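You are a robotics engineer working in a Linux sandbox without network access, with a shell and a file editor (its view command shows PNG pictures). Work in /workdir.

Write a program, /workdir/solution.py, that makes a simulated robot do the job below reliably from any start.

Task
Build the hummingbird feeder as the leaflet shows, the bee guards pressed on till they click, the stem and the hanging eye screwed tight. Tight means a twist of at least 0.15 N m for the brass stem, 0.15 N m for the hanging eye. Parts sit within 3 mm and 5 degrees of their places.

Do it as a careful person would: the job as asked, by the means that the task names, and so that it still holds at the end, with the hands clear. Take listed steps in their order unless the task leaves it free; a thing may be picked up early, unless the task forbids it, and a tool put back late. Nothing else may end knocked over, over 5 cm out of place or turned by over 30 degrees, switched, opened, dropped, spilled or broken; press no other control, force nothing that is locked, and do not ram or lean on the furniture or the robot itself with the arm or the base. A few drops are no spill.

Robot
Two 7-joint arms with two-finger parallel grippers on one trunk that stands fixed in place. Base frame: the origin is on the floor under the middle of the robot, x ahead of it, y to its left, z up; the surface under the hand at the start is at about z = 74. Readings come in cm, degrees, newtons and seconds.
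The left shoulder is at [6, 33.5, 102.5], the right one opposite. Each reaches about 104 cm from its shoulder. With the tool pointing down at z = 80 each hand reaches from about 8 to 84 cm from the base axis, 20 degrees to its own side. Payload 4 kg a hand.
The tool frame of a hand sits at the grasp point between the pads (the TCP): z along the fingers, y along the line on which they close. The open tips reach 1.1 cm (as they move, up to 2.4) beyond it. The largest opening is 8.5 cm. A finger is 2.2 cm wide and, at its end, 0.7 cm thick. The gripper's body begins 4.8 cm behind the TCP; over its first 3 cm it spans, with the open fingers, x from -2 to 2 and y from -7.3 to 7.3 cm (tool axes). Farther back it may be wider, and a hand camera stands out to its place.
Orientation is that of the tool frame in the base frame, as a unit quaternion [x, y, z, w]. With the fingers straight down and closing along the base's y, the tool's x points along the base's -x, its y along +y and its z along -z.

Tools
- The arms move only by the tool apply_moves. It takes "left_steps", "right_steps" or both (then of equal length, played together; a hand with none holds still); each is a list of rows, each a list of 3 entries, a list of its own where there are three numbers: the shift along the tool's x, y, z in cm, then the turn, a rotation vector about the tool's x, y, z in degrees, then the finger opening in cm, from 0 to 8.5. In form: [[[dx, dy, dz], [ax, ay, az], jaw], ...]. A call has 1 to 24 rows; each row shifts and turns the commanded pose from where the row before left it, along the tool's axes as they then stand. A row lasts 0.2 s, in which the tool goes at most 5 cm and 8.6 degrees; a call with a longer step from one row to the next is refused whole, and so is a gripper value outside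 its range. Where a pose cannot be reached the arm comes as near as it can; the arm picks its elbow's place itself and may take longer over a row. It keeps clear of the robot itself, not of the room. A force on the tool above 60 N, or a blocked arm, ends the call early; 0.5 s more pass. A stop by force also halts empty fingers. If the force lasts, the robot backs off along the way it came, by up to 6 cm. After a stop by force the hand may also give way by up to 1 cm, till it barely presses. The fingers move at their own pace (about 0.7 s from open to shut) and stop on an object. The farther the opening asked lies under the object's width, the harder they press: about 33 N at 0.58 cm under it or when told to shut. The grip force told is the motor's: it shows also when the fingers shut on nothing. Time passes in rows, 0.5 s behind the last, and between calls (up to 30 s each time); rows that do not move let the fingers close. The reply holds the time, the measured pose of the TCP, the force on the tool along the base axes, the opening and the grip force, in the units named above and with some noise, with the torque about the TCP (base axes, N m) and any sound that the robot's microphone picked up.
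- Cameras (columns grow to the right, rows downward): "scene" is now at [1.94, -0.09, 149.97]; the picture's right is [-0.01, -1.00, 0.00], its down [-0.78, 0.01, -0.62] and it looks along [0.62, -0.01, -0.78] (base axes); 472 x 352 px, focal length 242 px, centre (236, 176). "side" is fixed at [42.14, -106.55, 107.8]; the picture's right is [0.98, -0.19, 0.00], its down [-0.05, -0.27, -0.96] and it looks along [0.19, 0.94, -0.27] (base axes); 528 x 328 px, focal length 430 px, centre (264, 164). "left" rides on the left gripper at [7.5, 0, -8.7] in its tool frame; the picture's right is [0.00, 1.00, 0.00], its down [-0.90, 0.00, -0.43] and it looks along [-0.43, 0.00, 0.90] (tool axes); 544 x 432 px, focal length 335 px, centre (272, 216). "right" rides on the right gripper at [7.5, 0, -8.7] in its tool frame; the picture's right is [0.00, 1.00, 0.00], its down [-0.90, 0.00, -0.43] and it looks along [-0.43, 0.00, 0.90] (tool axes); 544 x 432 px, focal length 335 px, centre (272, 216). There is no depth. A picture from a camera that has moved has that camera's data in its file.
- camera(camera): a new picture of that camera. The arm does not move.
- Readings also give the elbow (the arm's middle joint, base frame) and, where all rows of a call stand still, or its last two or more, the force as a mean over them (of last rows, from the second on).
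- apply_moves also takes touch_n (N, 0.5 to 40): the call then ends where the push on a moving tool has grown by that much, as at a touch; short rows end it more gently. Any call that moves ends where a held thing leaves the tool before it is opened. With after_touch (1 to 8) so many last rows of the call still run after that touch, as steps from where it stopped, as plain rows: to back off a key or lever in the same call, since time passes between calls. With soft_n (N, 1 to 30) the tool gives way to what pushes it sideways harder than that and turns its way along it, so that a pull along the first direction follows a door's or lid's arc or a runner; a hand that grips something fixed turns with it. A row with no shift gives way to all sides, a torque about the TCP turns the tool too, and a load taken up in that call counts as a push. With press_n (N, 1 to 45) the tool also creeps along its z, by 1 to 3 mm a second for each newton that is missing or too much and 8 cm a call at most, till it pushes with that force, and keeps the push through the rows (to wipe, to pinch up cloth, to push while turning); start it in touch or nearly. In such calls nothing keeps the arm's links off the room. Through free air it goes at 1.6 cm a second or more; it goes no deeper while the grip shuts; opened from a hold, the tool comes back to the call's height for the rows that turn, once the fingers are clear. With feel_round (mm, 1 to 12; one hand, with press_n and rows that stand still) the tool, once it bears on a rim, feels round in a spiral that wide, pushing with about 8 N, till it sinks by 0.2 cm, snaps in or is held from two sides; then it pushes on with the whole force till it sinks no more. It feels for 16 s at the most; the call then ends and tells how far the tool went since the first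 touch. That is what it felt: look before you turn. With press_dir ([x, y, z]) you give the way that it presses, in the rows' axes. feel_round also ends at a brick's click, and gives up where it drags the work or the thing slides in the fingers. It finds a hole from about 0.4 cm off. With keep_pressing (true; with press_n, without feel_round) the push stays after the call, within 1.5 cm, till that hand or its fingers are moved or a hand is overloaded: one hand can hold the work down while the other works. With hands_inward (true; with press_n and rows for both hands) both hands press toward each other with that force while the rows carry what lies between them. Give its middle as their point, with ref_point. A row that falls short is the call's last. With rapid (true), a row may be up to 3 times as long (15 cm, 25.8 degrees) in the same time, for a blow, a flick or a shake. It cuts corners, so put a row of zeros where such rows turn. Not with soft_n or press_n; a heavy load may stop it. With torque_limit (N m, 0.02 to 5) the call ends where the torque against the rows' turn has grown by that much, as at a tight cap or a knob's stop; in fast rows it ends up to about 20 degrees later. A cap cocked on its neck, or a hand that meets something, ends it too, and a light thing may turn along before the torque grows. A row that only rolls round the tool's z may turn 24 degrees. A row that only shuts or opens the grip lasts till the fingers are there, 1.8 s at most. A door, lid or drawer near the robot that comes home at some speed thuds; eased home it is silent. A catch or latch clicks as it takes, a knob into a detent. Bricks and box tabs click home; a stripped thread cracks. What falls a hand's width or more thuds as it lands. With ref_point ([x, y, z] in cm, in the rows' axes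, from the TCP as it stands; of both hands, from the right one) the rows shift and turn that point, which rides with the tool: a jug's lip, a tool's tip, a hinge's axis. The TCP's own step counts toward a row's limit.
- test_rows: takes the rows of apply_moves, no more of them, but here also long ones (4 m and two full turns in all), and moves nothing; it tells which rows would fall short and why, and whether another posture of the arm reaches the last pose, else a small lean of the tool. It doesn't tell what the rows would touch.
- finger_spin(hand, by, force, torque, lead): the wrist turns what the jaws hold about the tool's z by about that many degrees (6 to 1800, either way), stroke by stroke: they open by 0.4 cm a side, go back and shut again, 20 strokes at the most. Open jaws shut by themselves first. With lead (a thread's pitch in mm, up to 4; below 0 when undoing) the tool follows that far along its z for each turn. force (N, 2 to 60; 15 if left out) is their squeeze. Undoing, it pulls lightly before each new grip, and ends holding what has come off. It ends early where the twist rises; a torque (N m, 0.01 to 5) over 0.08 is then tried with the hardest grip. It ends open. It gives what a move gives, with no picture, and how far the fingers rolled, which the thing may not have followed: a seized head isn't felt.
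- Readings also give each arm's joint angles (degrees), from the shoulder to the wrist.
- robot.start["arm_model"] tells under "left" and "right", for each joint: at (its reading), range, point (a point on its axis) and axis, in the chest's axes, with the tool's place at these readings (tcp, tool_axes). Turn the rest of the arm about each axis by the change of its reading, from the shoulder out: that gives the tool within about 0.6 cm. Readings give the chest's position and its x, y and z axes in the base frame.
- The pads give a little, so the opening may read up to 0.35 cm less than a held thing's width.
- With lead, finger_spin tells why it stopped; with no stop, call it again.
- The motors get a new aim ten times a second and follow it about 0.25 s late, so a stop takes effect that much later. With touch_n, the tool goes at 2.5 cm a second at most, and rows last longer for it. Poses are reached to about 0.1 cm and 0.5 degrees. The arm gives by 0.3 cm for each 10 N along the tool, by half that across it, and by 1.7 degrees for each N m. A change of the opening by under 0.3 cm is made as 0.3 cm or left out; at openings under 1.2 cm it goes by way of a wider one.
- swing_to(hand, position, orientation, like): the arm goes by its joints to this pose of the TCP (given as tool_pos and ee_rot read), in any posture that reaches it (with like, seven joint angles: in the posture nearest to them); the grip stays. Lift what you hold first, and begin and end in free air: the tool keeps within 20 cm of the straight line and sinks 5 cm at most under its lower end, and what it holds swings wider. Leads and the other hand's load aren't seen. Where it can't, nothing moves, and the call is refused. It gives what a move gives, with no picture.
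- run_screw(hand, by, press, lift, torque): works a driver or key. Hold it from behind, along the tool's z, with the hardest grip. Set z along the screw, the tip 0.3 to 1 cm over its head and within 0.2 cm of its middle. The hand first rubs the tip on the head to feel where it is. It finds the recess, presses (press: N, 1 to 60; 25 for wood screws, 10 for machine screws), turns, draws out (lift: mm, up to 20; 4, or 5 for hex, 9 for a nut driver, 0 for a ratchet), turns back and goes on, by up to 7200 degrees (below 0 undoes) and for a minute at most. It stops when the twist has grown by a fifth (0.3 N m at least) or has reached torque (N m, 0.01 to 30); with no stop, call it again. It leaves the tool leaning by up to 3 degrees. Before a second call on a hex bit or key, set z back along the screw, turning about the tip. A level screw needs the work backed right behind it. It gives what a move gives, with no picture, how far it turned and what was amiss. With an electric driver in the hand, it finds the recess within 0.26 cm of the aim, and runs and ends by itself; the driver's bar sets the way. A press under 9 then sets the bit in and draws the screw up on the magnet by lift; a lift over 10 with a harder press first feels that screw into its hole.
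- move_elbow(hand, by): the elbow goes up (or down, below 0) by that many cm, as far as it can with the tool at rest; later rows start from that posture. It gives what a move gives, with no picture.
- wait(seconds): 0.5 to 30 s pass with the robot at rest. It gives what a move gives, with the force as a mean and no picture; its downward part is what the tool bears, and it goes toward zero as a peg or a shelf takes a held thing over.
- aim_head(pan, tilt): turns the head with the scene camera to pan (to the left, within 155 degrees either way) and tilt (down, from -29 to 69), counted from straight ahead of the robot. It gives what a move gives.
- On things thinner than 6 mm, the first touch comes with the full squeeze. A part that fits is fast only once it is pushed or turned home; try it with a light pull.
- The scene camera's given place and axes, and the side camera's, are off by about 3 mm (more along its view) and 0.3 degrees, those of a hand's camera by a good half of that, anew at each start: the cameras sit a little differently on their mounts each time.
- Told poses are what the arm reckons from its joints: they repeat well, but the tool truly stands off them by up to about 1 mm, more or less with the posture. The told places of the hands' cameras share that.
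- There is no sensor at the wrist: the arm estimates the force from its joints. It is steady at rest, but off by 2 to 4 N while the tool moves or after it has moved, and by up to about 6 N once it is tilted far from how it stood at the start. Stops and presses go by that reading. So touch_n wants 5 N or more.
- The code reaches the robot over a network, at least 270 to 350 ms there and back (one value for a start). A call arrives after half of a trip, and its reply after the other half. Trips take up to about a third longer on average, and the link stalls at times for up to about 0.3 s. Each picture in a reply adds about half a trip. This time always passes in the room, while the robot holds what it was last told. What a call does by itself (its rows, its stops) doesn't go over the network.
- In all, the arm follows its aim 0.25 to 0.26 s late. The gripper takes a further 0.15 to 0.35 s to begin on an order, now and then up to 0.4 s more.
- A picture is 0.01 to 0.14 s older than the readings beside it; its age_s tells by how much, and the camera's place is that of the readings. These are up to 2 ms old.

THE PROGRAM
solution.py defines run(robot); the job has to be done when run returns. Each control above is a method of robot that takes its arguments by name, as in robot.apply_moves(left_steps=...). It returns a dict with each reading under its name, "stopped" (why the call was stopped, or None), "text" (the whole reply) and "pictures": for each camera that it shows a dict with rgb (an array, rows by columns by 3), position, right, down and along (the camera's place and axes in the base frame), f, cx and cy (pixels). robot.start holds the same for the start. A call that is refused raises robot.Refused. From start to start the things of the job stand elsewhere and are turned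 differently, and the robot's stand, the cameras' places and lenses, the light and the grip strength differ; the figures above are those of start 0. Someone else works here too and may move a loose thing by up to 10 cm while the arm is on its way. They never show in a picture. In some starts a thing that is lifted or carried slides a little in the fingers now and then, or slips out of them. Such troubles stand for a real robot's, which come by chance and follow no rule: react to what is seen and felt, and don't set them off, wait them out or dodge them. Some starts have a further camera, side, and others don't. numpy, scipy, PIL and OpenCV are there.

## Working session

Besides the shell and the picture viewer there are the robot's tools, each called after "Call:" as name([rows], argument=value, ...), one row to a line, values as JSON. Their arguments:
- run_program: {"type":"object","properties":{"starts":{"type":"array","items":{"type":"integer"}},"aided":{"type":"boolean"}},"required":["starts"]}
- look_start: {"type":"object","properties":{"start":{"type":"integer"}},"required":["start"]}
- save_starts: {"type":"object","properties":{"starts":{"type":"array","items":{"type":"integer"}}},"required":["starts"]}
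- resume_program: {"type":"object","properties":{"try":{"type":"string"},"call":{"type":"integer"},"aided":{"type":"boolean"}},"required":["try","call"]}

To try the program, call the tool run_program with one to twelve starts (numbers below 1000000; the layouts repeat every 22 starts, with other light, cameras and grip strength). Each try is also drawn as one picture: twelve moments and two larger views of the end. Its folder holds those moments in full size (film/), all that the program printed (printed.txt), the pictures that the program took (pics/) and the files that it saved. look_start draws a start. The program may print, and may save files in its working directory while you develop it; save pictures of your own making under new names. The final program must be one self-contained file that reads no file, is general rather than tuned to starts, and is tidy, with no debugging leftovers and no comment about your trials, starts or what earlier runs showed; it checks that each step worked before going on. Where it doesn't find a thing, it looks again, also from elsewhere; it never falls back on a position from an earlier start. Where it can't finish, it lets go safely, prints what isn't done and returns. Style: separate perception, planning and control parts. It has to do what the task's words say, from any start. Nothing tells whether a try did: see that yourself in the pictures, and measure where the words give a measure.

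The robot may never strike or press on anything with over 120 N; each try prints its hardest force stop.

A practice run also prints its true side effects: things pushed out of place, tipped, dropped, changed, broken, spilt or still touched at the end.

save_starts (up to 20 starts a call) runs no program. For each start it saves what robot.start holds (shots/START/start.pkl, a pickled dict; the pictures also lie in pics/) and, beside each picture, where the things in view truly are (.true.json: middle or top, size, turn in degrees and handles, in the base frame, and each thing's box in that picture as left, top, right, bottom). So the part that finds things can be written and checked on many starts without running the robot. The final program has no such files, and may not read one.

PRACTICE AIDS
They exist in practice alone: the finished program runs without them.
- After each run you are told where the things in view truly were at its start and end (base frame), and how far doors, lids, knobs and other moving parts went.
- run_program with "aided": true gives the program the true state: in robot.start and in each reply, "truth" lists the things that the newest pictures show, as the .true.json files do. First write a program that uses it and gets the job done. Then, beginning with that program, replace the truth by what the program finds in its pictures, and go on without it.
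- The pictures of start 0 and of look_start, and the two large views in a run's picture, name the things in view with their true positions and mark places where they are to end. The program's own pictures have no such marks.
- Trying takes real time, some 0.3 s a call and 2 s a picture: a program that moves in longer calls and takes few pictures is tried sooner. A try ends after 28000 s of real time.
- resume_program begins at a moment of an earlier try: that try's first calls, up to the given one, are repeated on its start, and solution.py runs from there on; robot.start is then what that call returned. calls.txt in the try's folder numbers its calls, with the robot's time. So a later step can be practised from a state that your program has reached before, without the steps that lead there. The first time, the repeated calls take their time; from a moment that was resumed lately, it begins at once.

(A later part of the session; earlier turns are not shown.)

```bash
cd /workdir && sed -n 330,620p src/d_control.py; cat src/e_dev.py; cat tmp/tr.sh tmp/lg.sh; ls -d runs/* tries/* 2>/dev/null | tail -20; ls
```

```text
        if pose is None:
            raise Trouble(f"no place to put the {NAME[arm.load.kind]}")
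        self.travel(arm, shift(1.5 * Z) @ pose)
        arm.feel(shift(-0.25 * Z) @ pose, 7, 0.15)
        part = arm.held
        self.scene.loose.append(part)
        arm.let_go()
        arm.rise(max(3, part.points[:, 2].max() - lowest(arm.pose, arm.boxes) - TABLE + 1.5))
        return part

    def fetch(self, kind):
        """Gets a part into a hand so that it can be fitted, after standing it up or bringing it nearer."""
        self.search(kind)
        parts = self.scene.likeliest(kind)
        if not parts:
            raise Trouble(f"no {NAME[kind]} is to be seen")
        for _ in range(4):
            arm, purpose = self.take(parts)
            if purpose == "fit" and (kind == "dish" or plan_seating(arm, self.scene)):
                return arm
            parts = [self.put_down(arm)]
        raise Trouble(f"no fit grip on the {NAME[kind]}")

    # ---- fitting

    def place_dish(self):
        """Clears a site between the arms and stands the dish on it."""
        self.search("dish")
        for dish in self.scene.known("dish")[:1]:
            self.site, in_the_way = plan_site(self.scene, dish)
            for part in in_the_way:
                self.put_down(self.take([part])[0])
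            if gap(self.site, dish.middle) > 1:
                self.put_down(self.fetch("dish"), self.site)
        self.scene.note(self.look_over(self.site))
        for dish in self.scene.known("dish"):
            if gap(self.site, dish.middle) < 2:
                self.scene.remove(dish)
                self.scene.feeder = Feeder(dish.middle)
                return
        raise Trouble("the dish isn't on its site")

    def line_up(self, arm):
        """Brings the held part near its seat and sights both; gives the seated tool pose and the port."""
        load = arm.load
        for _ in range(3):
            plan = plan_seating(arm, self.scene)
            if plan is None:
                break
            seated, port = plan
            self.travel(arm, plan_hover(arm, self.scene, seated, self.feeder.marks(port)))
            view = arm.look()
            if has_slid(view, arm.held):
                raise Trouble(f"the {NAME[load.kind]} has slid in the fingers")
            view = view.behind(arm.held)
            if not self.feeder.follow(view):
                raise Trouble("the feeder isn't where it was")
            target = self.feeder.place if port is None else self.feeder.port_place(view, port)
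            miss = (target - place_of(seated @ load.pose)) * [1, 1, 0]
            if np.linalg.norm(miss) < 1:
                return shift(miss) @ seated, port
        raise Trouble(f"the {NAME[load.kind]} can't be brought over its place")

    def insert(self, arm, seated):
        """Lowers the held part till it rests, a little aside each time that it catches on the way in."""
        kind, clicks = arm.load.kind, self.link.clicks
        rest = shift(SHORT_OF_SEAT.get(kind, 0) * Z) @ seated
        entry = shift((ENTRY[kind] - SEAT[kind] + 0.6) * Z) @ seated
        arm.move(at_height(entry, max(arm.pose[2, 3], entry[2, 3])), entry)
        for x, y in SEARCH:
            aside = shift([x, y, 0])
            arm.settle(aside @ entry)
            arm.feel(shift(-(0.5 if kind in THREAD_TRAVEL else 0.25) * Z) @ aside @ rest, 11, 0.15)
            if arm.pose[2, 3] < rest[2, 3] + 0.3 or self.link.clicks > clicks:
                return
            arm.move(at_height(arm.aim, entry[2, 3]))
        raise Trouble(f"the {NAME[kind]} doesn't go on")

    def press_home(self, arm, clicks):
        """Presses on the held guard, harder each time, till more clicks than these have been heard."""
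        for force in (SNAP_FORCE, SNAP_FORCE + 7, SNAP_FORCE + 14):
            if self.link.clicks == clicks:
                arm.feel(shift(-(force * GIVE + 0.8) * Z) @ arm.aim, force, 0.11)
        if self.link.clicks == clicks:
            raise Trouble("the bee guard didn't click")

    def fit(self, kind):
        arm = self.fetch(kind)
        seated, port = self.line_up(arm)
        clicks = self.link.clicks
        self.insert(arm, seated)
        if kind == "guard":
            self.press_home(arm, clicks)
        part = arm.held
        if kind in THREAD_TRAVEL:
            arm.load = None
            self.feeder.add(kind)
            self.stroke(arm, arm.aim, TURNING_GRIP[kind][1])
            return
        arm.let_go()
        self.feeder.add(kind, part.pose, port)
        arm.rise(7)
        self.confirm(arm, kind, port)

    def confirm(self, arm, kind, port):
        """Checks in a picture, and if need be in more, that a part is on its seat."""
        for yaw in (0, 90, -90) if kind in BIG else (None, 90, -90):
            view = arm.look() if yaw is None else self.look_over(self.feeder.place, 20, yaw or None)
            if self.feeder.shows(view, kind, port):
                return
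        self.feeder.drop(kind, port)
        raise Trouble(f"the {NAME[kind]} isn't seen on its place")

    # ---- screwing

    def stroke(self, arm, start, opening):
        """Grips at a pose, gives half a turn under a light push, lets go and turns back."""
        arm.jaw = opening
        turns = [turn(Z, angle, place_of(start)) @ start for angle in np.linspace(0, -180, 22)]
        closing = [start] * 2 if arm.width > opening - 0.5 else []
        poses = closing + [shift(-0.4 * Z * bool(closing)) @ pose for pose in turns] + [turns[-1]] + turns[::-1]
        jaws = ([opening, SHUT] if closing else []) + [SHUT] * (len(turns) + 1) + [opening] * len(turns)
        if arm.play(poses, jaws)["stopped"]:
            raise Trouble("a turn was stopped")

    def turning_pose(self, kind):
        """The pose on the feeder's axis in which the working hand, turned as it is, grips the part on top."""
        return upright(self.feeder.place, TABLE + TURNING_GRIP[kind][0]) @ tool_pose(split(self.arm.aim[None])[1][0])

    def reach_over(self, kind):
        """Brings the open fingers round the stem's collar or the eye's ring, unless they are there."""
        arm = self.arm
        if np.linalg.norm(place_of(arm.pose) - place_of(self.turning_pose(kind))) > 2.5:
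            view = self.find_feeder()
            if kind == "eye":
                self.feeder.find_eye(view)
            arm = self.arm
            pose = plan_turning_grip(arm, self.feeder, kind)
            if pose is None:
                raise Trouble(f"no way to turn the {NAME[kind]}")
            self.travel(arm, shift(5 * Z) @ pose, TURNING_GRIP[kind][1])
            if arm.feel(pose, 9)["stopped"]:
                raise Trouble(f"the fingers met the {NAME[kind]}")
        return arm

    def sight_feeder(self, arm):
        view = arm.look()
        if not self.feeder.follow(view):
            raise Trouble("the feeder isn't to be seen")
        return view

    def screw_down(self, kind):
        """Turns a part down its thread till the whole feeder has turned along with it twice running."""
        arm = self.reach_over(kind)
        dragged = []
        for _ in range(20):
            spin = azimuth(self.feeder.pose[:3, 0])
            self.sight_feeder(arm)
            dragged.append(abs(wrap(azimuth(self.feeder.pose[:3, 0]) - spin, 72)) > 14)
            if len(dragged) > 5 and all(dragged[-2:]):
                return
            self.stroke(arm, self.turning_pose(kind), TURNING_GRIP[kind][1])
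        raise Trouble(f"the {NAME[kind]} doesn't come down on its thread")

    def hold_down(self, arm):
        """Has the other hand press the cover down with its shut fingertips, while this one looks on."""
        holder = self.other(arm)
        if not self.feeder.find_ports(self.sight_feeder(arm)):
            raise Trouble("the cover's ports aren't to be seen")
        pose = plan_hold(holder, arm, self.scene)
        if pose is None:
            raise Trouble("no way to hold the feeder")
        self.travel(holder, pose @ shift(-12 * Z), SHUT)
        holder.settle(shift(2.5 * Z) @ pose)
        holder.feel(shift(-0.6 * Z) @ pose, 6)
        if abs(holder.pose[2, 3] - pose[2, 3]) > 0.5:
            raise Trouble("the holding fingers didn't meet the cover")
        holder.feel(shift(-HOLD_FORCE * GIVE * Z) @ holder.aim, 1.5 * HOLD_FORCE)
        self.feeder.follow(arm.look())

    def wrench(self, arm, kind, swing, opening):
        """Grips, swings about the feeder's axis and lets go; tells whether the twist was enough."""
        arm.grip(SHUT)
        arm.play(self.arc(arm, swing, 2.7), torque_limit=0.6)
        twist = arm.twist_released(opening)
        print(f"The {NAME[kind]} took a twist of {twist:.2f} N m.")
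        return twist >= TIGHT

    def arc(self, arm, swing, step):
        count = int(np.ceil(abs(swing) / step))
        return [turn(Z, -swing * (row + 1) / count, self.feeder.place) @ arm.aim for row in range(count)]

    def back_off(self, arm, height):
        arm.rise(height)
        holder = self.other(arm)
        holder.rise(3)
        holder.move(holder.aim @ shift(-10 * Z))

    def tighten_stem(self):
        """Tightens the stem by its nut; the fingers slip over its corners, so swings of different length are tried."""
        arm = self.arm
        arm.move(at_height(arm.aim, TABLE + 21))
        self.hold_down(arm)
        swings = (42, 51, 60, 33, 46, 55)
        start = plan_nut_grip(arm, self.other(arm), self.scene, max(swings))
        if start is None:
            raise Trouble("no way to grip the stem's nut")
        self.travel(arm, shift(12 * Z) @ start, NUT_OPENING)
        arm.settle(shift(3 * Z) @ start)
        arm.feel(start, 10)
        for swing in swings:
            if self.wrench(arm, "stem", swing, NUT_OPENING):
                return self.back_off(arm, 12)
            arm.play(self.arc(arm, wrap(azimuth(arm.aim[:3, 1]) - azimuth(start[:3, 1])), 7))
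        raise Trouble("the brass stem isn't tight")

    def tighten_eye(self):
        arm = self.reach_over("eye")
        self.hold_down(arm)
        for swing in (28, 15, 15, 15):
            arm.settle(self.turning_pose("eye"))
            if self.wrench(arm, "eye", swing, TURNING_GRIP["eye"][1]):
                return self.back_off(arm, 5)
        raise Trouble("the hanging eye isn't tight")

    # ---- the whole

    def free_hand(self, arm):
        """Puts down what a hand holds, or else opens it a little and draws it up."""
        if arm.load:
            self.put_down(arm)
        elif arm.pose[2, 3] < TABLE + 22:
            arm.grip(max(arm.jaw, min(arm.width + 1.5, OPEN)))
            with suppress(Trouble):
                arm.rise(8)

    def withdraw(self):
        """Takes both hands home, empty; a part for which no place is found is lowered where it is."""
        for arm in (self.arm, self.other(self.arm)):
            with suppress(Trouble):
                self.free_hand(arm)
            with suppress(Trouble):
                if arm.load:
                    arm.feel(shift(-lowest(arm.pose, arm.boxes) * Z) @ arm.aim, 7)
                    arm.let_go()
                    arm.rise(10)
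                self.park(arm)

    def recover(self):
        """Empties the hands, draws them clear, and looks again at what may have changed."""
        for arm in (self.arm, self.other(self.arm)):
            self.free_hand(arm)
        self.scene.note(self.look_over(place_of(self.arm.pose)))
        if self.feeder:
            self.find_feeder()

    def attempt(self, step, *arguments):
        for number in range(6):
            try:
                if number:
                    self.recover()
                return step(*arguments)
            except Trouble as trouble:
                print(f"Trouble: {trouble}.")
                last = trouble
        raise last

    def steps(self):
        yield "the nectar dish set in place", self.place_dish, ()
        for kind in ("ring", "cover", "stem", *5 * ["flower"], *5 * ["guard"], "moat", "eye"):
            yield f"{NAME[kind]} put on", self.fit, (kind,)
            if kind in THREAD_TRAVEL:
                yield f"{NAME[kind]} screwed down", self.screw_down, (kind,)
                yield f"{NAME[kind]} tightened", self.tighten_stem if kind == "stem" else self.tighten_eye, ()

    def build(self):
        left = list(self.steps())
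        try:
            self.first_look()
            while left:
                self.attempt(left[0][1], *left[0][2])
                left.pop(0)
            print("The feeder is built.")
        except Trouble:
            print("Not done: " + ", ".join(step[0] for step in left) + ".")
        self.withdraw()


def run(robot):
    Job(robot).build()


# ---- development only
import pickle, sys, time, traceback
np.set_printoptions(suppress=True, precision=2, linewidth=200)
_LOG = open("log.txt", "w"); _SHOTS = []; _N = [0]; _JOB = []
_KIND = {'nectar dish':'dish','perch ring':'ring','feeder cover':'cover','flower':'flower','bee guard':'guard','ant moat':'moat','brass stem':'stem','hanging eye':'eye'}
_print = print
def log(*a): _print(*a, file=_LOG, flush=True)
def print(*a): _print(_N[0], *a); log('>>>', *a)
def _stack():
    f = sys._getframe(2); names = []
    while f:
        n = f.f_code.co_name
        if n not in ('call', 'play', 'wrapped', 'attempt', 'build', 'run', '<module>', 'picture', '<listcomp>', '_call') and 'self' in f.f_locals and isinstance(f.f_locals['self'], (Job, Arm)): names.append(n)
        f = f.f_back
    return '.'.join(names[::-1])
_call0 = Link.call
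def _call(self, name, **k):
    _N[0] += 1
    try: r = _call0(self, name, **k)
    except Trouble as t: log(_N[0], _stack(), name, 'REFUSED', t); _N[0] -= 1; raise
    R = self.readings
    if name == 'camera':
        h = k['camera']; arm = _JOB[0].arms.get(h)
        pic = dict(r['pictures'][h]); pic['rgb'] = cv2.imencode('.png', pic['rgb'])[1]
        _SHOTS.append(dict(n=_N[0], tag=_stack(), cam=h, pic=pic, truth=r.get('truth'), tool=arm.pose, width=arm.width, table=arm.table, mount=arm.mount_error,
                           load=arm.load and (arm.load.kind, arm.load.pose), feeder=_JOB[0].feeder and (_JOB[0].feeder.pose.copy(), dict(_JOB[0].feeder.fitted), list(_JOB[0].feeder.ports))))
        log(_N[0], _stack(), 'shot', len(_SHOTS) - 1)
    else:
        h = k.get('hand') or ('left' if 'left_steps' in k else 'right' if 'right_steps' in k else _JOB[0].arm.hand)
        arm = _JOB[0].arms[h]; lean, yaw = split(arm.pose[None])
        extra = ' | '.join(l[:70] for l in r['text'].split('\n') if l and not l.startswith(('left_', 'right_', 'chest', 'head pan', 'time')) and 'joints allow' not in l)
        log(_N[0], _stack(), f"{R['time']:.0f}s", h[0], len(k.get(h + '_steps', ())), place_of(arm.pose), f'y{yaw[0]:.0f} l{np.degrees(np.linalg.norm(lean)):.1f}', 'w', arm.width, 'F', np.round(arm.reading('wrist_force')).astype(int), 'M', arm.reading('moment')[2], 'q', np.round(arm.joints).astype(int), extra)
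    return r
Link.call = _call
def _truth(kind, p):
    T = [t for t in (_JOB[0].link.readings.get('truth') or []) if _KIND.get(t['name']) == kind]
    if not T: return ''
    t = min(T, key=lambda t: gap(t['centre'], p)); return f"true {t['centre']} yaw {t['yaw']} tilt {t['tilt']} err {(np.asarray(p) - t['centre'])[:2]}"
def _trace(owner, name, show):
    f = globals()[name] if owner is None else getattr(owner, name)
    def wrapped(*a, **k):
        t = time.process_time(); r = f(*a, **k); text = show(r, *a)
        if text is not None: log('     ', name, f'({time.process_time() - t:.1f})', text)
        return r
    if owner is None: globals()[name] = wrapped
    else: setattr(owner, name, wrapped)
def _p(part): return f'{part.kind} {part.middle} t{tilt_of(part.pose):.0f} q{part.quality:.2f} {_truth(part.kind, part.middle)}'
def _t(pose):
    if pose is None: return 'None'
    lean, yaw = split(pose[None]); return f'{place_of(pose)} y{yaw[0]:.0f} l{np.degrees(np.linalg.norm(lean)):.0f}'
_trace(Job, 'sight', lambda r, *a: _p(r))
_trace(Job, 'first_look', lambda r, j: f'{[a.mount_error for a in j.arms.values()]} foreign {len(j.scene.foreign)}\n' + '\n'.join('         ' + _p(p) for p in j.scene.loose))
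_trace(None, 'plan_grasp', lambda r, arms, part, s: f'{part.kind} ' + (f'{r.hand} {r.purpose} {r.cost:.1f} {_t(r.pose)}' if r else 'None'))
_trace(None, 'plan_site', lambda r, *a: f'{r[0]} {[p.kind for p in r[1]]}')
_trace(None, 'plan_seating', lambda r, *a: f'{_t(r[0])} port {r[1]}' if r else 'None')
for _n in ('plan_put_down', 'plan_hold', 'plan_nut_grip'): _trace(None, _n, lambda r, *a: _t(r))
_trace(None, 'measure_held', lambda r, v, part: 'None' if r is None else f'shift {place_of(r) - place_of(part.pose)} ' + _p(Part(part.kind, r)))
_trace(Feeder, 'follow', lambda r, f, v: f"{r} {f.place[:2]} spin {azimuth(f.pose[:3, 0]):.1f} {_truth('dish', f.place)}")
_trace(Feeder, 'centre_on_brass', lambda r, f, *a: None if r else 'no')
_trace(Feeder, 'find_ports', lambda r, f, v: f"{r} spin {azimuth(f.pose[:3, 0]):.1f} {_truth('cover', f.place)}")
_trace(Feeder, 'port_place', lambda r, f, v, port: f"{r} off {r - f.seat('cover', port)[:3, 3] - PORT_TOP * Z}")
_trace(Feeder, 'shows', lambda r, f, v, kind, port: f"{kind} {r} {_truth(kind, place_of(f.seat(kind, port)))}")
def run(robot):
    job = Job(robot); _JOB.append(job); t = time.time()
    try: job.build()
    except Exception: log(traceback.format_exc()); _print(traceback.format_exc()[-700:])
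    finally:
        pickle.dump(_SHOTS, open('shots.pkl', 'wb')); _print(f"{_N[0]} calls, {job.link.readings['time']:.0f} s robot, {time.time() - t:.0f} s real")
#!/bin/bash
# usage: tr.sh run  [before] : context of troubles
grep -n -B${2:-5} ">>> Trouble" /workdir/runs/$1/log.txt | sed 's/stopped in row/stop row/; s/ (\(right\|left\) hand): the force on the tool changed by as mu//; s/   */ /g' | cut -c1-${3:-210}
#!/bin/bash
# usage: lg.sh run from to : log lines of calls from..to
awk -v a=$2 -v b=$3 '/^[0-9]+ /{n=$1} n>=a&&n<=b' /workdir/runs/$1/log.txt | sed 's/stopped in row/stop row/; s/ (\(right\|left\) hand): the force on the tool changed by as mu//; s/   */ /g; s/\[ /[/g; s/fit.fetch.take/f.f.t/; s/ tilt 0//' | cut -c1-${4:-200}
runs/019_start7
runs/019_start8
runs/019_start9
runs/020_start0
runs/021_start0
runs/022_start0
runs/023_start0
runs/023_start1
runs/023_start11
runs/023_start2
runs/024_start0
runs/025_start0
runs/026_start0
runs/026_start1
runs/026_start2
runs/026_start3
runs/026_start4
runs/026_start5
runs/026_start6
runs/026_start7
feeder.py
mk.sh
pics
runs
shots
solution.py
src
start0
tmp
```

```bash
cd /workdir && tmp/lg.sh 026_start3 300 345 220
```

```text
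300 fit.line_up.travel.move 717s l 24 [48.1 3.81 93.31] y115 l14.6 w 4.84 F [0 1 0] M -0.06 q [11 29 -27 96 8 45 27] 
301 fit.line_up.travel.move 719s l 4 [44.44 0.47 94.63] y110 l15.3 w 4.84 F [0 1 0] M 0.0 q [14 27 -30 98 7 46 26] 
302 fit.line_up.look shot 82
 measure_held (0.0) shift [-0.01 -0. -0. ] moat [44.53 0.34 92.61] t0 q1.00 true [44.5, 0.4, 92.6] yaw 28.0 err [0.03 -0.06]
 centre_on_brass (0.0) no
 follow (0.0) True [45.56 -2.39] spin -70.5 true [45.5, -2.4, 77.2] yaw -99.0 err [0.06 0.01]
303 fit.insert.move 721s l 2 [45.49 -2.35 92.68] y109 l14.8 w 4.84 F [0 0 -1] M -0.13 q [19 31 -28 94 10 45 23] 
304 fit.insert.feel 726s l 23 [45.46 -2.33 88.37] y109 l14.9 w 4.84 F [0 2 5] M 0.09 q [20 34 -26 98 12 38 22] 
305 fit.let_go.grip 728s l 2 [45.46 -2.33 88.37] y110 l14.8 w 6.44 F [0 1 1] M 0.09 q [20 34 -26 98 12 38 22] 
306 fit.rise.move 730s l 5 [45.54 -2.28 95.17] y110 l14.9 w 6.44 F [0 0 -2] M 0.02 q [18 29 -28 92 9 49 24] 
307 fit.confirm.look shot 83
 follow (0.1) True [45.5 -2.36] spin -70.5 true [45.5, -2.4, 77.2] yaw -99.0 err [-0. 0.04]
 shows (0.1) moat True true [45.5, -2.4, 86.4] yaw 28.0 err [-0. 0.04]
 plan_grasp (0.2) eye left raise 1.7 [40.67 22.67 76.69] y73 l45
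308 f.f.t.travel.move 735s l 14 [39.44 18.58 82.36] y73 l44.7 w 3.72 F [0 0 1] M -0.16 q [44 46 -12 107 46 70 18] 
309 f.f.t.sight.look shot 84
310 f.f.t.sight.rise.move 737s l 5 [39.46 18.55 89.47] y73 l45.1 w 8.53 F [-1 2 0] M -0.47 q [43 38 -14 105 43 77 25] 
311 f.f.t.sight.look shot 85
 sight (0.2) eye [40.65 22.58 74.78] t103 q0.84 true [40.5, 22.6, 74.8] yaw -17.0 tilt 103 err [0.15 -0.02]
 plan_grasp (0.1) eye left raise 0.7 [40.68 22.7 76.69] y73 l45
312 f.f.t.pinch.travel.move 740s l 8 [40.6 22.68 79.82] y73 l45.0 w 3.68 F [0 0 2] M -0.19 q [41 48 -10 112 51 63 16] 
313 f.f.t.pinch.feel 743s l 7 [40.61 22.66 76.62] y73 l45.0 w 3.68 F [0 0 1] M -0.13 q [42 52 -9 111 53 60 13] 
314 f.f.t.pinch.grip 744s l 2 [40.62 22.72 76.71] y73 l45.1 w 2.8 F [0 2 2] M -0.11 q [42 52 -9 111 53 60 13] 
315 f.f.t.pinch.grip 746s l 2 [40.62 22.63 76.59] y73 l45.1 w 3.68 F [0 2 1] M -0.26 q [42 52 -9 111 53 60 13] 
>>> Trouble: the fingers missed the hanging eye.
316 recover.free_hand.grip 748s l 2 [40.62 22.63 76.6 ] y73 l45.1 w 5.17 F [-1 2 1] M -0.3 q [42 52 -9 111 53 60 13] 
317 recover.free_hand.rise.move 750s l 5 [40.65 22.71 84.63] y73 l45.0 w 5.17 F [0 2 0] M -0.25 q [40 42 -11 111 48 68 21] 
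318 recover.look_over.travel.move 754s l 17 [41.17 22.5 96. ] y150 l0.4 w 8.53 F [-1 1 -1] M -0.17 q [10 14 -8 107 2 59 11] 
319 recover.look_over.look shot 86
320 recover.find_feeder.look_over.travel.move 758s l 12 [46.28 -3.79 100.07] y120 l0.2 w 8.53 F [0 1 0] M -0.06 q [33 36 -17 66 10 80 11] 
321 recover.find_feeder.look_over.look shot 87
 follow (0.1) True [45.48 -2.28] spin -70.5 true [45.5, -2.4, 77.2] yaw -99.0 err [-0.02 0.12]
 plan_grasp (0.2) eye left raise 1.6 [40.68 22.7 76.69] y73 l45
322 f.f.t.travel.move 762s l 14 [39.4 18.61 82.37] y73 l44.7 w 3.72 F [0 0 1] M -0.34 q [45 46 -11 107 45 69 19] 
323 f.f.t.sight.look shot 88
324 f.f.t.sight.rise.move 765s l 5 [39.48 18.6 89.42] y73 l44.8 w 8.48 F [0 1 -1] M -0.24 q [44 38 -12 105 42 76 26] 
325 f.f.t.sight.look shot 89
 sight (0.2) eye [40.64 22.48 74.78] t103 q0.82 true [40.6, 22.5, 74.8] yaw -17.0 tilt 104 err [0.04 -0.02]
 plan_grasp (0.1) eye left raise 0.7 [40.67 22.6 76.69] y72 l45
326 f.f.t.pinch.travel.move 768s l 8 [40.63 22.64 79.89] y72 l44.9 w 3.77 F [0 0 0] M -0.12 q [42 48 -8 112 51 62 17] 
327 f.f.t.pinch.feel 770s l 7 [40.65 22.64 76.6 ] y72 l44.9 w 3.77 F [0 0 2] M -0.2 q [43 52 -7 112 53 59 14] 
328 f.f.t.pinch.grip 772s l 2 [40.67 22.65 76.64] y72 l44.9 w 2.8 F [0 1 3] M -0.22 q [43 52 -7 112 53 59 14] 
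329 f.f.t.pinch.grip 774s l 2 [40.64 22.59 76.63] y72 l44.9 w 3.68 F [-1 2 1] M -0.41 q [43 52 -8 111 52 59 14] 
>>> Trouble: the fingers missed the hanging eye.
330 recover.free_hand.grip 775s l 2 [40.64 22.59 76.63] y72 l44.9 w 5.17 F [-1 2 1] M -0.4 q [43 52 -8 111 52 59 14] 
331 recover.free_hand.rise.move 777s l 5 [40.6 22.54 84.71] y72 l45.2 w 5.17 F [-1 0 -2] M -0.36 q [41 41 -10 111 48 67 22] 
332 recover.look_over.travel.move 781s l 17 [41.06 22.32 95.97] y150 l0.2 w 8.53 F [0 0 -1] M -0.2 q [12 14 -6 108 2 58 11] 
333 recover.look_over.look shot 90
334 recover.find_feeder.look_over.travel.move 785s l 11 [46.14 -3.69 99.98] y120 l0.3 w 8.53 F [0 1 0] M -0.11 q [34 35 -16 67 9 79 11] 
335 recover.find_feeder.look_over.look shot 91
 follow (0.1) True [45.48 -2.29] spin -70.5 true [45.5, -2.4, 77.2] yaw -99.0 err [-0.02 0.11]
 plan_grasp (0.2) eye left raise 1.6 [40.67 22.6 76.69] y72 l45
336 f.f.t.travel.move 790s l 14 [39.46 18.55 82.49] y72 l45.3 w 3.72 F [0 0 1] M -0.19 q [46 46 -10 107 46 68 20] 
337 f.f.t.sight.look shot 92
338 f.f.t.sight.rise.move 792s l 5 [39.39 18.59 89.48] y72 l45.1 w 8.53 F [-1 1 0] M -0.56 q [45 37 -11 106 42 76 27] 
339 f.f.t.sight.look shot 93
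 sight (0.2) eye [40.66 22.28 74.78] t103 q0.80 true [40.6, 22.3, 74.8] yaw -15.0 tilt 103 err [0.06 -0.02]
 plan_grasp (0.1) eye left raise 0.7 [40.7 22.4 76.69] y73 l45
340 f.f.t.pinch.travel.move 796s l 8 [40.66 22.39 79.95] y73 l45.0 w 3.72 F [0 0 1] M -0.18 q [43 48 -7 111 50 62 17] 
341 f.f.t.pinch.feel 798s l 7 [40.68 22.45 76.64] y73 l45.1 w 3.72 F [0 0 0] M -0.21 q [44 52 -6 111 52 59 14] 
342 f.f.t.pinch.grip 800s l 2 [40.74 22.37 76.69] y73 l45.1 w 2.8 F [0 1 2] M -0.35 q [44 52 -6 111 51 59 14] 
343 f.f.t.pinch.grip 801s l 2 [40.69 22.32 76.64] y73 l44.9 w 3.77 F [0 1 0] M -0.25 q [43 52 -6 110 51 59 15] 
>>> Trouble: the fingers missed the hanging eye.
344 recover.free_hand.grip 803s l 2 [40.7 22.32 76.64] y73 l44.9 w 5.24 F [0 2 0] M -0.24 q [43 52 -6 110 51 59 15] 
345 recover.free_hand.rise.move 805s l 5 [40.7 22.45 84.66] y73 l44.8 w 5.24 F [0 0 -1] M -0.26 q [42 41 -9 111 47 67 23] 
```

```bash
cd /workdir && python3 tmp/sv.py 026_start3 84 85 86 88 && grep -h -A1 "pinch.grip" runs/026_start*/log.txt | grep -B1 "measure_held.*eye" | cut -c1-200; grep -h "plan_grasp.*eye" runs/02[3-6]_start*/log.txt | sort | uniq -c | sort -rn | head -40
```

```text
      1       plan_grasp (0.2) eye left raise 5.0 [65.03 24.91 76.69] y-115 l45
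      1       plan_grasp (0.2) eye left raise 3.5 [63.43 54.59 76.69] y-39 l45
      1       plan_grasp (0.2) eye left raise 2.6 [51.07 32.93 76.69] y-62 l45
      1       plan_grasp (0.2) eye left raise 1.8 [70.22 34.03 76.69] y80 l45
      1       plan_grasp (0.2) eye left raise 1.7 [40.67 22.67 76.69] y73 l45
      1       plan_grasp (0.2) eye left raise 1.6 [40.7  22.4  76.69] y73 l45
      1       plan_grasp (0.2) eye left raise 1.6 [40.68 22.7  76.69] y73 l45
      1       plan_grasp (0.2) eye left raise 1.6 [40.67 22.6  76.69] y72 l45
      1       plan_grasp (0.2) eye left raise 1.5 [40.8  22.35 76.69] y77 l45
      1       plan_grasp (0.2) eye left bring 15.0 [45.16 36.25 76.62] y137 l0
      1       plan_grasp (0.2) eye left bring 14.7 [75.18 48.87 76.62] y65 l0
      1       plan_grasp (0.1) eye left raise 3.8 [62.95 14.91 76.69] y-120 l45
      1       plan_grasp (0.1) eye left raise 2.6 [58.91 41.04 76.69] y115 l45
      1       plan_grasp (0.1) eye left raise 2.5 [61.08 52.93 76.69] y-44 l45
      1       plan_grasp (0.1) eye left raise 2.0 [64.82 24.9  76.69] y-116 l45
      1       plan_grasp (0.1) eye left raise 1.5 [40.86 22.26 76.69] y80 l45
      1       plan_grasp (0.1) eye left raise 1.3 [62.94 14.85 76.69] y-121 l45
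      1       plan_grasp (0.1) eye left raise 1.0 [59.   41.11 76.69] y115 l45
      1       plan_grasp (0.1) eye left raise 0.8 [51.02 32.8  76.69] y-62 l45
      1       plan_grasp (0.1) eye left raise 0.8 [40.88 22.16 76.69] y83 l45
      1       plan_grasp (0.1) eye left raise 0.7 [40.7  22.4  76.69] y73 l45
      1       plan_grasp (0.1) eye left raise 0.7 [40.68 22.7  76.69] y73 l45
      1       plan_grasp (0.1) eye left raise 0.7 [40.67 22.6  76.69] y72 l45
      1       plan_grasp (0.1) eye left raise 0.6 [63.37 54.37 76.69] y-39 l45
      1       plan_grasp (0.1) eye left raise 0.6 [61.24 52.94 76.69] y-43 l45
      1       plan_grasp (0.1) eye left raise 0.6 [40.86 22.26 76.69] y80 l45
      1       plan_grasp (0.1) eye left raise 0.6 [40.8  22.35 76.69] y77 l45
      1       plan_grasp (0.1) eye left raise 0.4 [70.21 34.05 76.69] y80 l45
      1       plan_grasp (0.1) eye left fit 2.3 [65.03 25.01 78.5 ] y-10 l0
      1       plan_grasp (0.1) eye left fit 2.3 [63.04 51.01 78.71] y-10 l0
      1       plan_grasp (0.1) eye left fit 2.2 [60.96 27.03 78.69] y-10 l0
      1       plan_grasp (0.1) eye left fit 2.1 [55.   23.05 78.56] y10 l0
      1       plan_grasp (0.1) eye left bring 16.1 [78.65  9.81 76.86] y-180 l28
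      1       plan_grasp (0.1) eye left bring 15.0 [78.61  9.77 76.86] y180 l28
      1       plan_grasp (0.1) eye left bring 14.4 [59.53 41.76 76.62] y154 l0
      1       plan_grasp (0.1) eye left bring 14.0 [61.92 53.91 76.62] y176 l0
      1       plan_grasp (0.1) eye left bring 13.1 [75.11 48.78 76.62] y65 l0
      1       plan_grasp (0.1) eye left bring 12.6 [45.09 36.3  76.62] y138 l0
      1       plan_grasp (0.1) eye left bring 12.3 [59.38 41.76 76.62] y155 l0
      1       plan_grasp (0.1) eye left bring 12.2 [61.95 53.76 76.62] y176 l0
```

View /workdir/tmp/m.png

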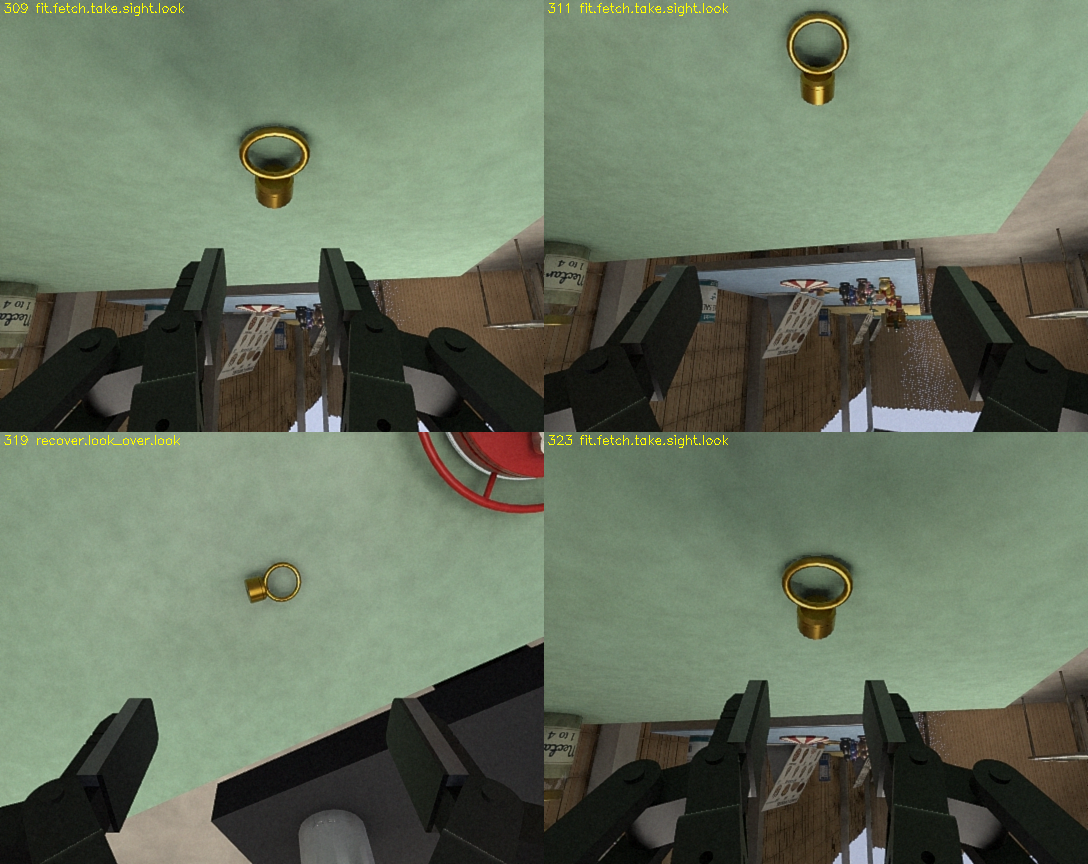

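```bash
cd /workdir && for r in runs/02[3-6]_start* runs/019_start*; do awk -v r=$r '/plan_grasp.*eye.*(raise|bring)/{f=1; p=$0} /plan_grasp/&&!/eye.*(raise|bring)/{f=0} f&&/pinch.grip/{print r, $1, $6,$7,$8,$9,$10,$11,$12,$13, "|", p; f=0}' $r/log.txt | sed 's/   */ /g' | cut -c1-190; done; grep -n "missed\|met something" runs/026_start*/log.txt | wc -l
```

```text
runs/023_start11 325 [78.6 9.77 76.94] y180 l28.0 w 2.2 F | plan_grasp (0.1) eye left bring 15.0 [78.61 9.77 76.86] y180 l28
runs/023_start11 337 [62.92 14.76 76.68] y-121 l45.1 w 2.2 F | plan_grasp (0.1) eye left raise 1.3 [62.94 14.85 76.69] y-121 l45
runs/026_start0 405 [45.13 36.35 76.68] y138 l0.0 w 2.21 F | plan_grasp (0.1) eye left bring 12.6 [45.09 36.3 76.62] y138 l0
runs/026_start0 418 [51.1 32.77 76.77] y-62 l45.3 w 2.21 F | plan_grasp (0.1) eye left raise 0.8 [51.02 32.8 76.69] y-62 l45
runs/026_start1 396 [75.11 48.74 76.7 ] y65 l0.2 w 2.16 | plan_grasp (0.1) eye left bring 13.1 [75.11 48.78 76.62] y65 l0
runs/026_start1 409 [64.79 24.88 76.77] y-115 l45.1 w 2.16 F | plan_grasp (0.1) eye left raise 2.0 [64.82 24.9 76.69] y-116 l45
runs/026_start2 471 [59.39 41.75 76.64] y155 l0.2 w 2.17 F | plan_grasp (0.1) eye left bring 12.3 [59.38 41.76 76.62] y155 l0
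runs/026_start2 483 [59.01 41.18 76.74] y115 l45.0 w 2.2 F | plan_grasp (0.1) eye left raise 1.0 [59. 41.11 76.69] y115 l45
runs/026_start3 314 [40.62 22.72 76.71] y73 l45.1 w 2.8 F | plan_grasp (0.1) eye left raise 0.7 [40.68 22.7 76.69] y73 l45
runs/026_start3 328 [40.67 22.65 76.64] y72 l44.9 w 2.8 F | plan_grasp (0.1) eye left raise 0.7 [40.67 22.6 76.69] y72 l45
runs/026_start3 342 [40.74 22.37 76.69] y73 l45.1 w 2.8 F | plan_grasp (0.1) eye left raise 0.7 [40.7 22.4 76.69] y73 l45
runs/026_start3 356 [40.81 22.32 76.7 ] y77 l45.1 w 2.76 | plan_grasp (0.1) eye left raise 0.6 [40.8 22.35 76.69] y77 l45
runs/026_start3 370 [40.85 22.27 76.7 ] y81 l45.1 w 2.76 | plan_grasp (0.1) eye left raise 0.6 [40.86 22.26 76.69] y80 l45
runs/026_start3 384 [40.89 22.12 76.7 ] y83 l44.8 w 2.76 | plan_grasp (0.1) eye left raise 0.8 [40.88 22.16 76.69] y83 l45
runs/026_start5 398 [70.27 34.04 76.77] y80 l45.2 w 2.19 F | plan_grasp (0.1) eye left raise 0.4 [70.21 34.05 76.69] y80 l45
runs/026_start6 404 [63.42 54.33 76.71] y-39 l45.2 w 2.21 F | plan_grasp (0.1) eye left raise 0.6 [63.37 54.37 76.69] y-39 l45
runs/026_start7 486 [61.98 53.72 76.63] y176 l0.4 w 2.16 F | plan_grasp (0.1) eye left bring 12.2 [61.95 53.76 76.62] y176 l0
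runs/026_start7 499 [61.26 52.95 76.7 ] y-43 l44.9 w 2.2 | plan_grasp (0.1) eye left raise 0.6 [61.24 52.94 76.69] y-43 l45
12awk: fatal: cannot open file `runs/024_start0/log.txt' for reading: No such file or directory
awk: fatal: cannot open file `runs/025_start0/log.txt' for reading: No such file or directory
awk: fatal: cannot open file `runs/019_start1/log.txt' for reading: No such file or directory
awk: fatal: cannot open file `runs/019_start10/log.txt' for reading: No such file or directory
awk: fatal: cannot open file `runs/019_start11/log.txt' for reading: No such file or directory
awk: fatal: cannot open file `runs/019_start12/log.txt' for reading: No such file or directory
awk: fatal: cannot open file `runs/019_start2/log.txt' for reading: No such file or directory
awk: fatal: cannot open file `runs/019_start3/log.txt' for reading: No such file or directory
awk: fatal: cannot open file `runs/019_start4/log.txt' for reading: No such file or directory
awk: fatal: cannot open file `runs/019_start5/log.txt' for reading: No such file or directory
awk: fatal: cannot open file `runs/019_start6/log.txt' for reading: No such file or directory
awk: fatal: cannot open file `runs/019_start7/log.txt' for reading: No such file or directory
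awk: fatal: cannot open file `runs/019_start8/log.txt' for reading: No such file or directory
awk: fatal: cannot open file `runs/019_start9/log.txt' for reading: No such file or directory
```

```bash
cd /workdir && tmp/lg.sh 026_start5 393 412 200; for r in 026_start0:419 026_start1:410 026_start2:484 026_start6:405 026_start7:500; do tmp/lg.sh ${r%:*} ${r#*:} ${r#*:}; done
```

```text
393 f.f.t.sight.look shot 97
394 f.f.t.sight.rise.move 901s l 5 [69.5 29.85 89.48] y80 l45.2 w 8.52 F [1 1 -2] M -0.06 q [18 60 -11 55 53 85 61] 
395 f.f.t.sight.look shot 98
 sight (0.2) eye [70.19 33.93 74.78] t103 q0.80 true [70.1, 33.9, 74.8] yaw -10.0 tilt 103 err [0.09 0.03]
 plan_grasp (0.1) eye left raise 0.4 [70.21 34.05 76.69] y80 l45
396 f.f.t.pinch.travel.move 904s l 8 [70.24 34.06 79.89] y80 l45.2 w 3.72 F [2 0 -2] M 0.16 q [15 66 -9 60 56 75 55] 
397 f.f.t.pinch.feel 907s l 7 [70.23 34.04 76.69] y80 l45.2 w 3.72 F [1 0 -1] M 0.09 q [15 69 -10 60 57 74 53] 
398 f.f.t.pinch.grip 908s l 2 [70.27 34.04 76.77] y80 l45.2 w 2.19 F [1 1 1] M 0.04 q [15 69 -10 59 57 74 53] 
399 f.f.t.pinch.look shot 99
 measure_held (0.0) shift [-0.21 -0.39 0. ] eye [70.03 33.53 74.78] t103 q1.00 true [70.1, 33.5, 74.8] yaw -12.0 tilt 103 err [-0.07 0.03]
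 plan_put_down (0.2) [61.42 28.74 76.32] y80 l58
400 fit.fetch.put_down.travel.move 914s l 22 [61.41 28.82 77.76] y80 l58.0 w 2.19 F [-2 -2 -2] M 0.32 q [-40 86 -58 57 7 77 110] 
401 fit.fetch.put_down.feel 918s l 12 [61.38 28.76 76.12] y80 l58.1 w 2.19 F [-2 -1 1] M 0.2 q [-40 87 -58 57 7 76 111] 
402 fit.fetch.put_down.let_go.grip 920s l 2 [61.38 28.78 76. ] y80 l58.1 w 5.53 F [-2 -1 -2] M 0.33 q [-40 87 -58 57 7 76 111] 
403 fit.fetch.put_down.rise.move 921s l 5 [61.37 28.72 83.29] y80 l57.9 w 5.53 F [-2 -1 -2] M 0.25 q [-41 80 -59 59 5 78 107] 
 plan_grasp (0.1) eye left fit 2.2 [60.96 27.03 78.69] y-10 l0
404 f.f.t.travel.move 926s l 19 [60.99 26.97 86.22] y-10 l0.2 w 2.99 F [-1 0 -1] M -0.08 q [-22 57 -59 77 49 73 150] 
405 f.f.t.sight.look shot 100
 sight (0.2) eye [60.6 26.79 76.6 ] t0 q0.83 true [60.5, 26.9, 76.6] yaw -1.0 err [0.1 -0.11]
 plan_grasp (0.0) eye left fit 0.5 [60.6 26.79 78.39] y-1 l0
406 f.f.t.pinch.travel.move 929s l 7 [60.6 26.74 82.62] y-1 l0.2 w 2.99 F [-1 0 -2] M -0.03 q [-20 58 -56 80 49 68 140] 
407 f.f.t.pinch.feel 932s l 9 [60.59 26.73 78.33] y-1 l0.3 w 2.99 F [-1 0 -1] M 0.09 q [-20 61 -53 82 52 63 139] 
408 f.f.t.pinch.grip 934s l 2 [60.61 26.76 78.37] y-1 l0.2 w 0.48 F [-2 0 0] M 0.1 q [-20 61 -53 82 52 63 138] 
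409 f.f.t.pinch.look shot 101
 measure_held (0.0) shift [-0.06 -0.02 0. ] eye [60.54 26.74 76.6 ] t0 q1.00 true [60.5, 26.8, 76.6] yaw -1.0 err [0.04 -0.06]
 plan_seating (0.1) [50.01 4.91 92.2 ] y157 l0 port None
 plan_seating (0.1) [50.01 4.91 92.2 ] y157 l0 port None
410 fit.line_up.travel.move 940s l 24 [48.5 5.55 97.54] y156 l0.3 w 0.48 F [-1 0 -2] M -0.07 q [19 32 -22 79 12 71 -19] 
411 fit.line_up.travel.move 941s l 1 [48.52 5.5 94.63] y157 l0.4 w 0.48 F [0 0 -2] M -0.01 q [19 33 -24 82 14 67 -21] 
412 fit.line_up.look shot 102
 measure_held (0.0) shift [-0.02 0.02 0. ] eye [48.59 5.49 92.77] t0 q1.00 true [48.6, 5.5, 92.8] yaw 157.0 err [-0.01 -0.01]
 centre_on_brass (0.0) no
 follow (0.1) True [49.93 4.9 ] spin -97.0 true [50.0, 4.9, 77.2] yaw 103.0 err [-0.07 -0. ]
419 f.f.t.pinch.look shot 94
 measure_held (0.0) shift [-0.19 0.03 0. ] eye [50.83 32.96 74.78] t103 q1.00 true [50.8, 33.2, 74.8] yaw -148.0 tilt 103 err [0.03 -0.24]
 plan_put_down (0.2) [54.52 24.81 76.32] y100 l58
410 f.f.t.pinch.look shot 109
 measure_held (0.0) shift [-0.24 0.22 0. ] eye [64.62 25.25 74.78] t103 q1.00 true [65.0, 25.5, 74.8] yaw 158.0 tilt 101 err [-0.38 -0.25]
 plan_put_down (0.3) [65. 26.91 76.32] y80 l58
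484 f.f.t.pinch.look shot 117
 measure_held (0.0) shift [-0.14 -0.21 0. ] eye [58.95 40.8 74.78] t103 q1.00 true [59.2, 40.6, 74.8] yaw 21.0 tilt 103 err [-0.25 0.2 ]
 plan_put_down (0.1) [59.53 34.77 76.32] y80 l58
405 f.f.t.pinch.look shot 95
 measure_held (0.0) shift [-0.21 0.11 0. ] eye [63.06 54.56 74.78] t103 q1.00 true [62.9, 54.6, 74.8] yaw -129.0 tilt 104 err [0.16 -0.04]
 plan_put_down (0.3) [62.71 49.23 76.32] y-100 l58
500 f.f.t.pinch.look shot 115
 measure_held (0.0) shift [0.06 0.25 0. ] eye [61.22 53.3 74.78] t103 q1.00 true [60.9, 53.4, 74.8] yaw -137.0 tilt 102 err [0.32 -0.1 ]
 plan_put_down (0.2) [60.45 51.21 76.32] y-100 l58
```

```bash
cd /workdir && tmp/lg.sh 026_start4 250 275 200
```

```text
250 fit.let_go.grip 613s r 2 [48.45 -3.26 81.41] y-90 l0.3 w 3.23 F [-1 -1 0] M -0.01 q [21 45 -23 89 22 50 38] 
251 fit.rise.move 615s r 5 [48.61 -3.2 88.38] y-90 l0.2 w 3.23 F [-1 2 -1] M -0.14 q [20 40 -26 84 19 60 40] 
252 fit.confirm.look shot 66
 follow (0.0) True [48.13 1.83] spin -87.5 true [48.3, 1.9, 77.2] yaw 79.0 err [-0.17 -0.07]
 shows (0.0) guard True true [48.5, -3.2, 79.8] yaw 112.0 err [-0.15 -0.06]
 plan_grasp (0.1) guard right fit 1.1 [50.93 -28.96 76.84] y-120 l0
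253 f.f.t.travel.move 619s r 11 [50.92 -28.95 84.29] y-120 l0.1 w 3.23 F [0 2 -1] M -0.07 q [-7 35 -18 102 14 46 42] 
254 f.f.t.sight.look shot 67
 sight (0.1) guard [50.89 -28.99 74.78] t0 q1.04 true [51.1, -28.9, 74.8] yaw -28.0 err [-0.21 -0.09]
 plan_grasp (0.1) guard right fit 0.3 [50.89 -28.99 76.84] y-120 l0
255 f.f.t.pinch.travel.move 622s r 7 [50.98 -28.99 79.29] y-120 l0.1 w 3.23 F [1 0 0] M -0.18 q [-6 40 -16 104 16 38 41] 
256 f.f.t.pinch.feel 624s r 5 [50.98 -29.02 76.79] y-120 l0.1 w 3.23 F [0 -1 -1] M -0.08 q [-5 43 -14 105 17 35 40] 
257 f.f.t.pinch.grip 626s r 2 [50.99 -29.02 76.83] y-120 l0.1 w 1.6 F [0 -1 -1] M -0.08 q [-5 43 -14 105 17 35 40] 
258 f.f.t.pinch.look shot 68
 measure_held (0.0) shift [-0.14 0.08 0. ] guard [50.84 -28.96 74.78] t0 q1.00 true [51.0, -28.9, 74.8] yaw -28.0 err [-0.16 -0.06]
 plan_seating (0.1) [43.33 -0.02 81.86] y-119 l0 port 4
 plan_seating (0.1) [43.33 -0.02 81.86] y-119 l0 port 4
259 fit.line_up.travel.move 629s r 15 [45.07 -9.22 82.58] y-119 l0.1 w 0.0 F [1 1 0] M -0.11 q [21 37 -15 101 14 44 17] stop row 10 (right hand): the held thing left the tool; the comm
>>> Trouble: the bee guard slipped out of the fingers.
260 recover.free_hand.grip 631s r 2 [45.11 -9.24 82.59] y-119 l0.0 w 1.47 F [1 1 0] M -0.03 q [21 37 -15 101 13 44 18] 
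261 recover.free_hand.rise.move 632s r 5 [45.06 -9.17 90.65] y-119 l0.2 w 1.47 F [-1 2 -2] M -0.08 q [19 30 -18 96 10 56 20] 
262 recover.look_over.travel.move 635s r 7 [45.29 -8.66 96.01] y-120 l0.2 w 8.51 F [2 0 -1] M -0.03 q [19 27 -18 90 9 65 20] 
263 recover.look_over.look shot 69
264 recover.find_feeder.look_over.travel.move 638s r 8 [49.01 3.23 99.87] y-120 l0.2 w 8.51 F [-2 2 -2] M 0.01 q [32 38 -17 62 11 81 13] 
265 recover.find_feeder.look_over.look shot 70
 follow (0.0) True [48.11 1.84] spin -87.5 true [48.3, 1.9, 77.2] yaw 79.0 err [-0.19 -0.06]
266 fit.fetch.search.sweep.use.park.travel.move 642s r 16 [48.09 -45.98 98.03] y-90 l0.1 w 8.51 F [1 1 -1] M 0.01 q [-30 23 -18 92 8 67 100] 
267 fit.fetch.search.sweep.use.park.unwind 645s r 0 [48.04 -46. 97.99] y-90 l0.2 w 8.51 F [0 0 0] M -0.04 q [-47 28 -44 92 21 69 88] 
268 fit.fetch.search.sweep.travel.move 647s l 8 [40.06 54.06 97.94] y90 l0.4 w 8.51 F [0 -1 0] M 0.0 q [-70 26 -55 98 22 68 100] 
269 fit.fetch.search.look shot 71
270 fit.fetch.search.sweep.travel.move 651s l 10 [40.02 36. 98.03] y90 l0.2 w 8.51 F [1 -1 1] M 0.07 q [-53 18 -60 108 17 64 77] 
271 fit.fetch.search.look shot 72
272 fit.fetch.search.sweep.travel.move 654s l 10 [40.07 15.92 97.91] y90 l0.3 w 8.51 F [1 -2 0] M 0.01 q [-15 23 -57 102 22 66 41] 
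273 fit.fetch.search.look shot 73
274 fit.fetch.search.sweep.travel.move 658s l 9 [40.08 -2.04 97.98] y90 l0.1 w 8.51 F [0 -2 1] M 0.04 q [17 36 -49 82 27 75 22] 
275 fit.fetch.search.look shot 74
```

```bash
cd /workdir && grep -H "slipped\|has slid\|slid" runs/*/printed.txt | cut -c1-140; ls runs | tr '\n' ' '; for r in runs/*/calls.txt; do grep -H "left the tool" $r | cut -c1-160; done
```

```text
runs/022_start0/printed.txt:110 Trouble: the brass stem has slid in the fingers.
runs/022_start0/printed.txt:126 Trouble: the brass stem has slid in the fingers.
runs/022_start0/printed.txt:142 Trouble: the brass stem has slid in the fingers.
runs/022_start0/printed.txt:158 Trouble: the brass stem has slid in the fingers.
runs/022_start0/printed.txt:274 Trouble: the flower has slid in the fingers.
runs/022_start0/printed.txt:305 Trouble: the flower has slid in the fingers.
runs/022_start0/printed.txt:372 Trouble: the bee guard has slid in the fingers.
runs/026_start1/printed.txt:90 Trouble: the brass stem slipped out of the fingers.
runs/026_start1/printed.txt:119 Trouble: the brass stem slipped out of the fingers.
runs/026_start4/printed.txt:259 Trouble: the bee guard slipped out of the fingers.
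003_start0 004_start0 005_start0 006_start0 007_start0 008_start0 009_start0 010_start0 011_start0 012_start0 013_start0 014_start0 015_start0 016_start0 017_start0 018_start0 019_start1 019_start10 019_start11 019_start12 019_start2 019_start3 019_start4 019_start5 019_start6 019_start7 019_start8 019_start9 020_start0 021_start0 022_start0 023_start0 023_start1 023_start11 023_start2 024_start0 025_start0 026_start0 026_start1 026_start2 026_start3 026_start4 026_start5 026_start6 026_start7 
```

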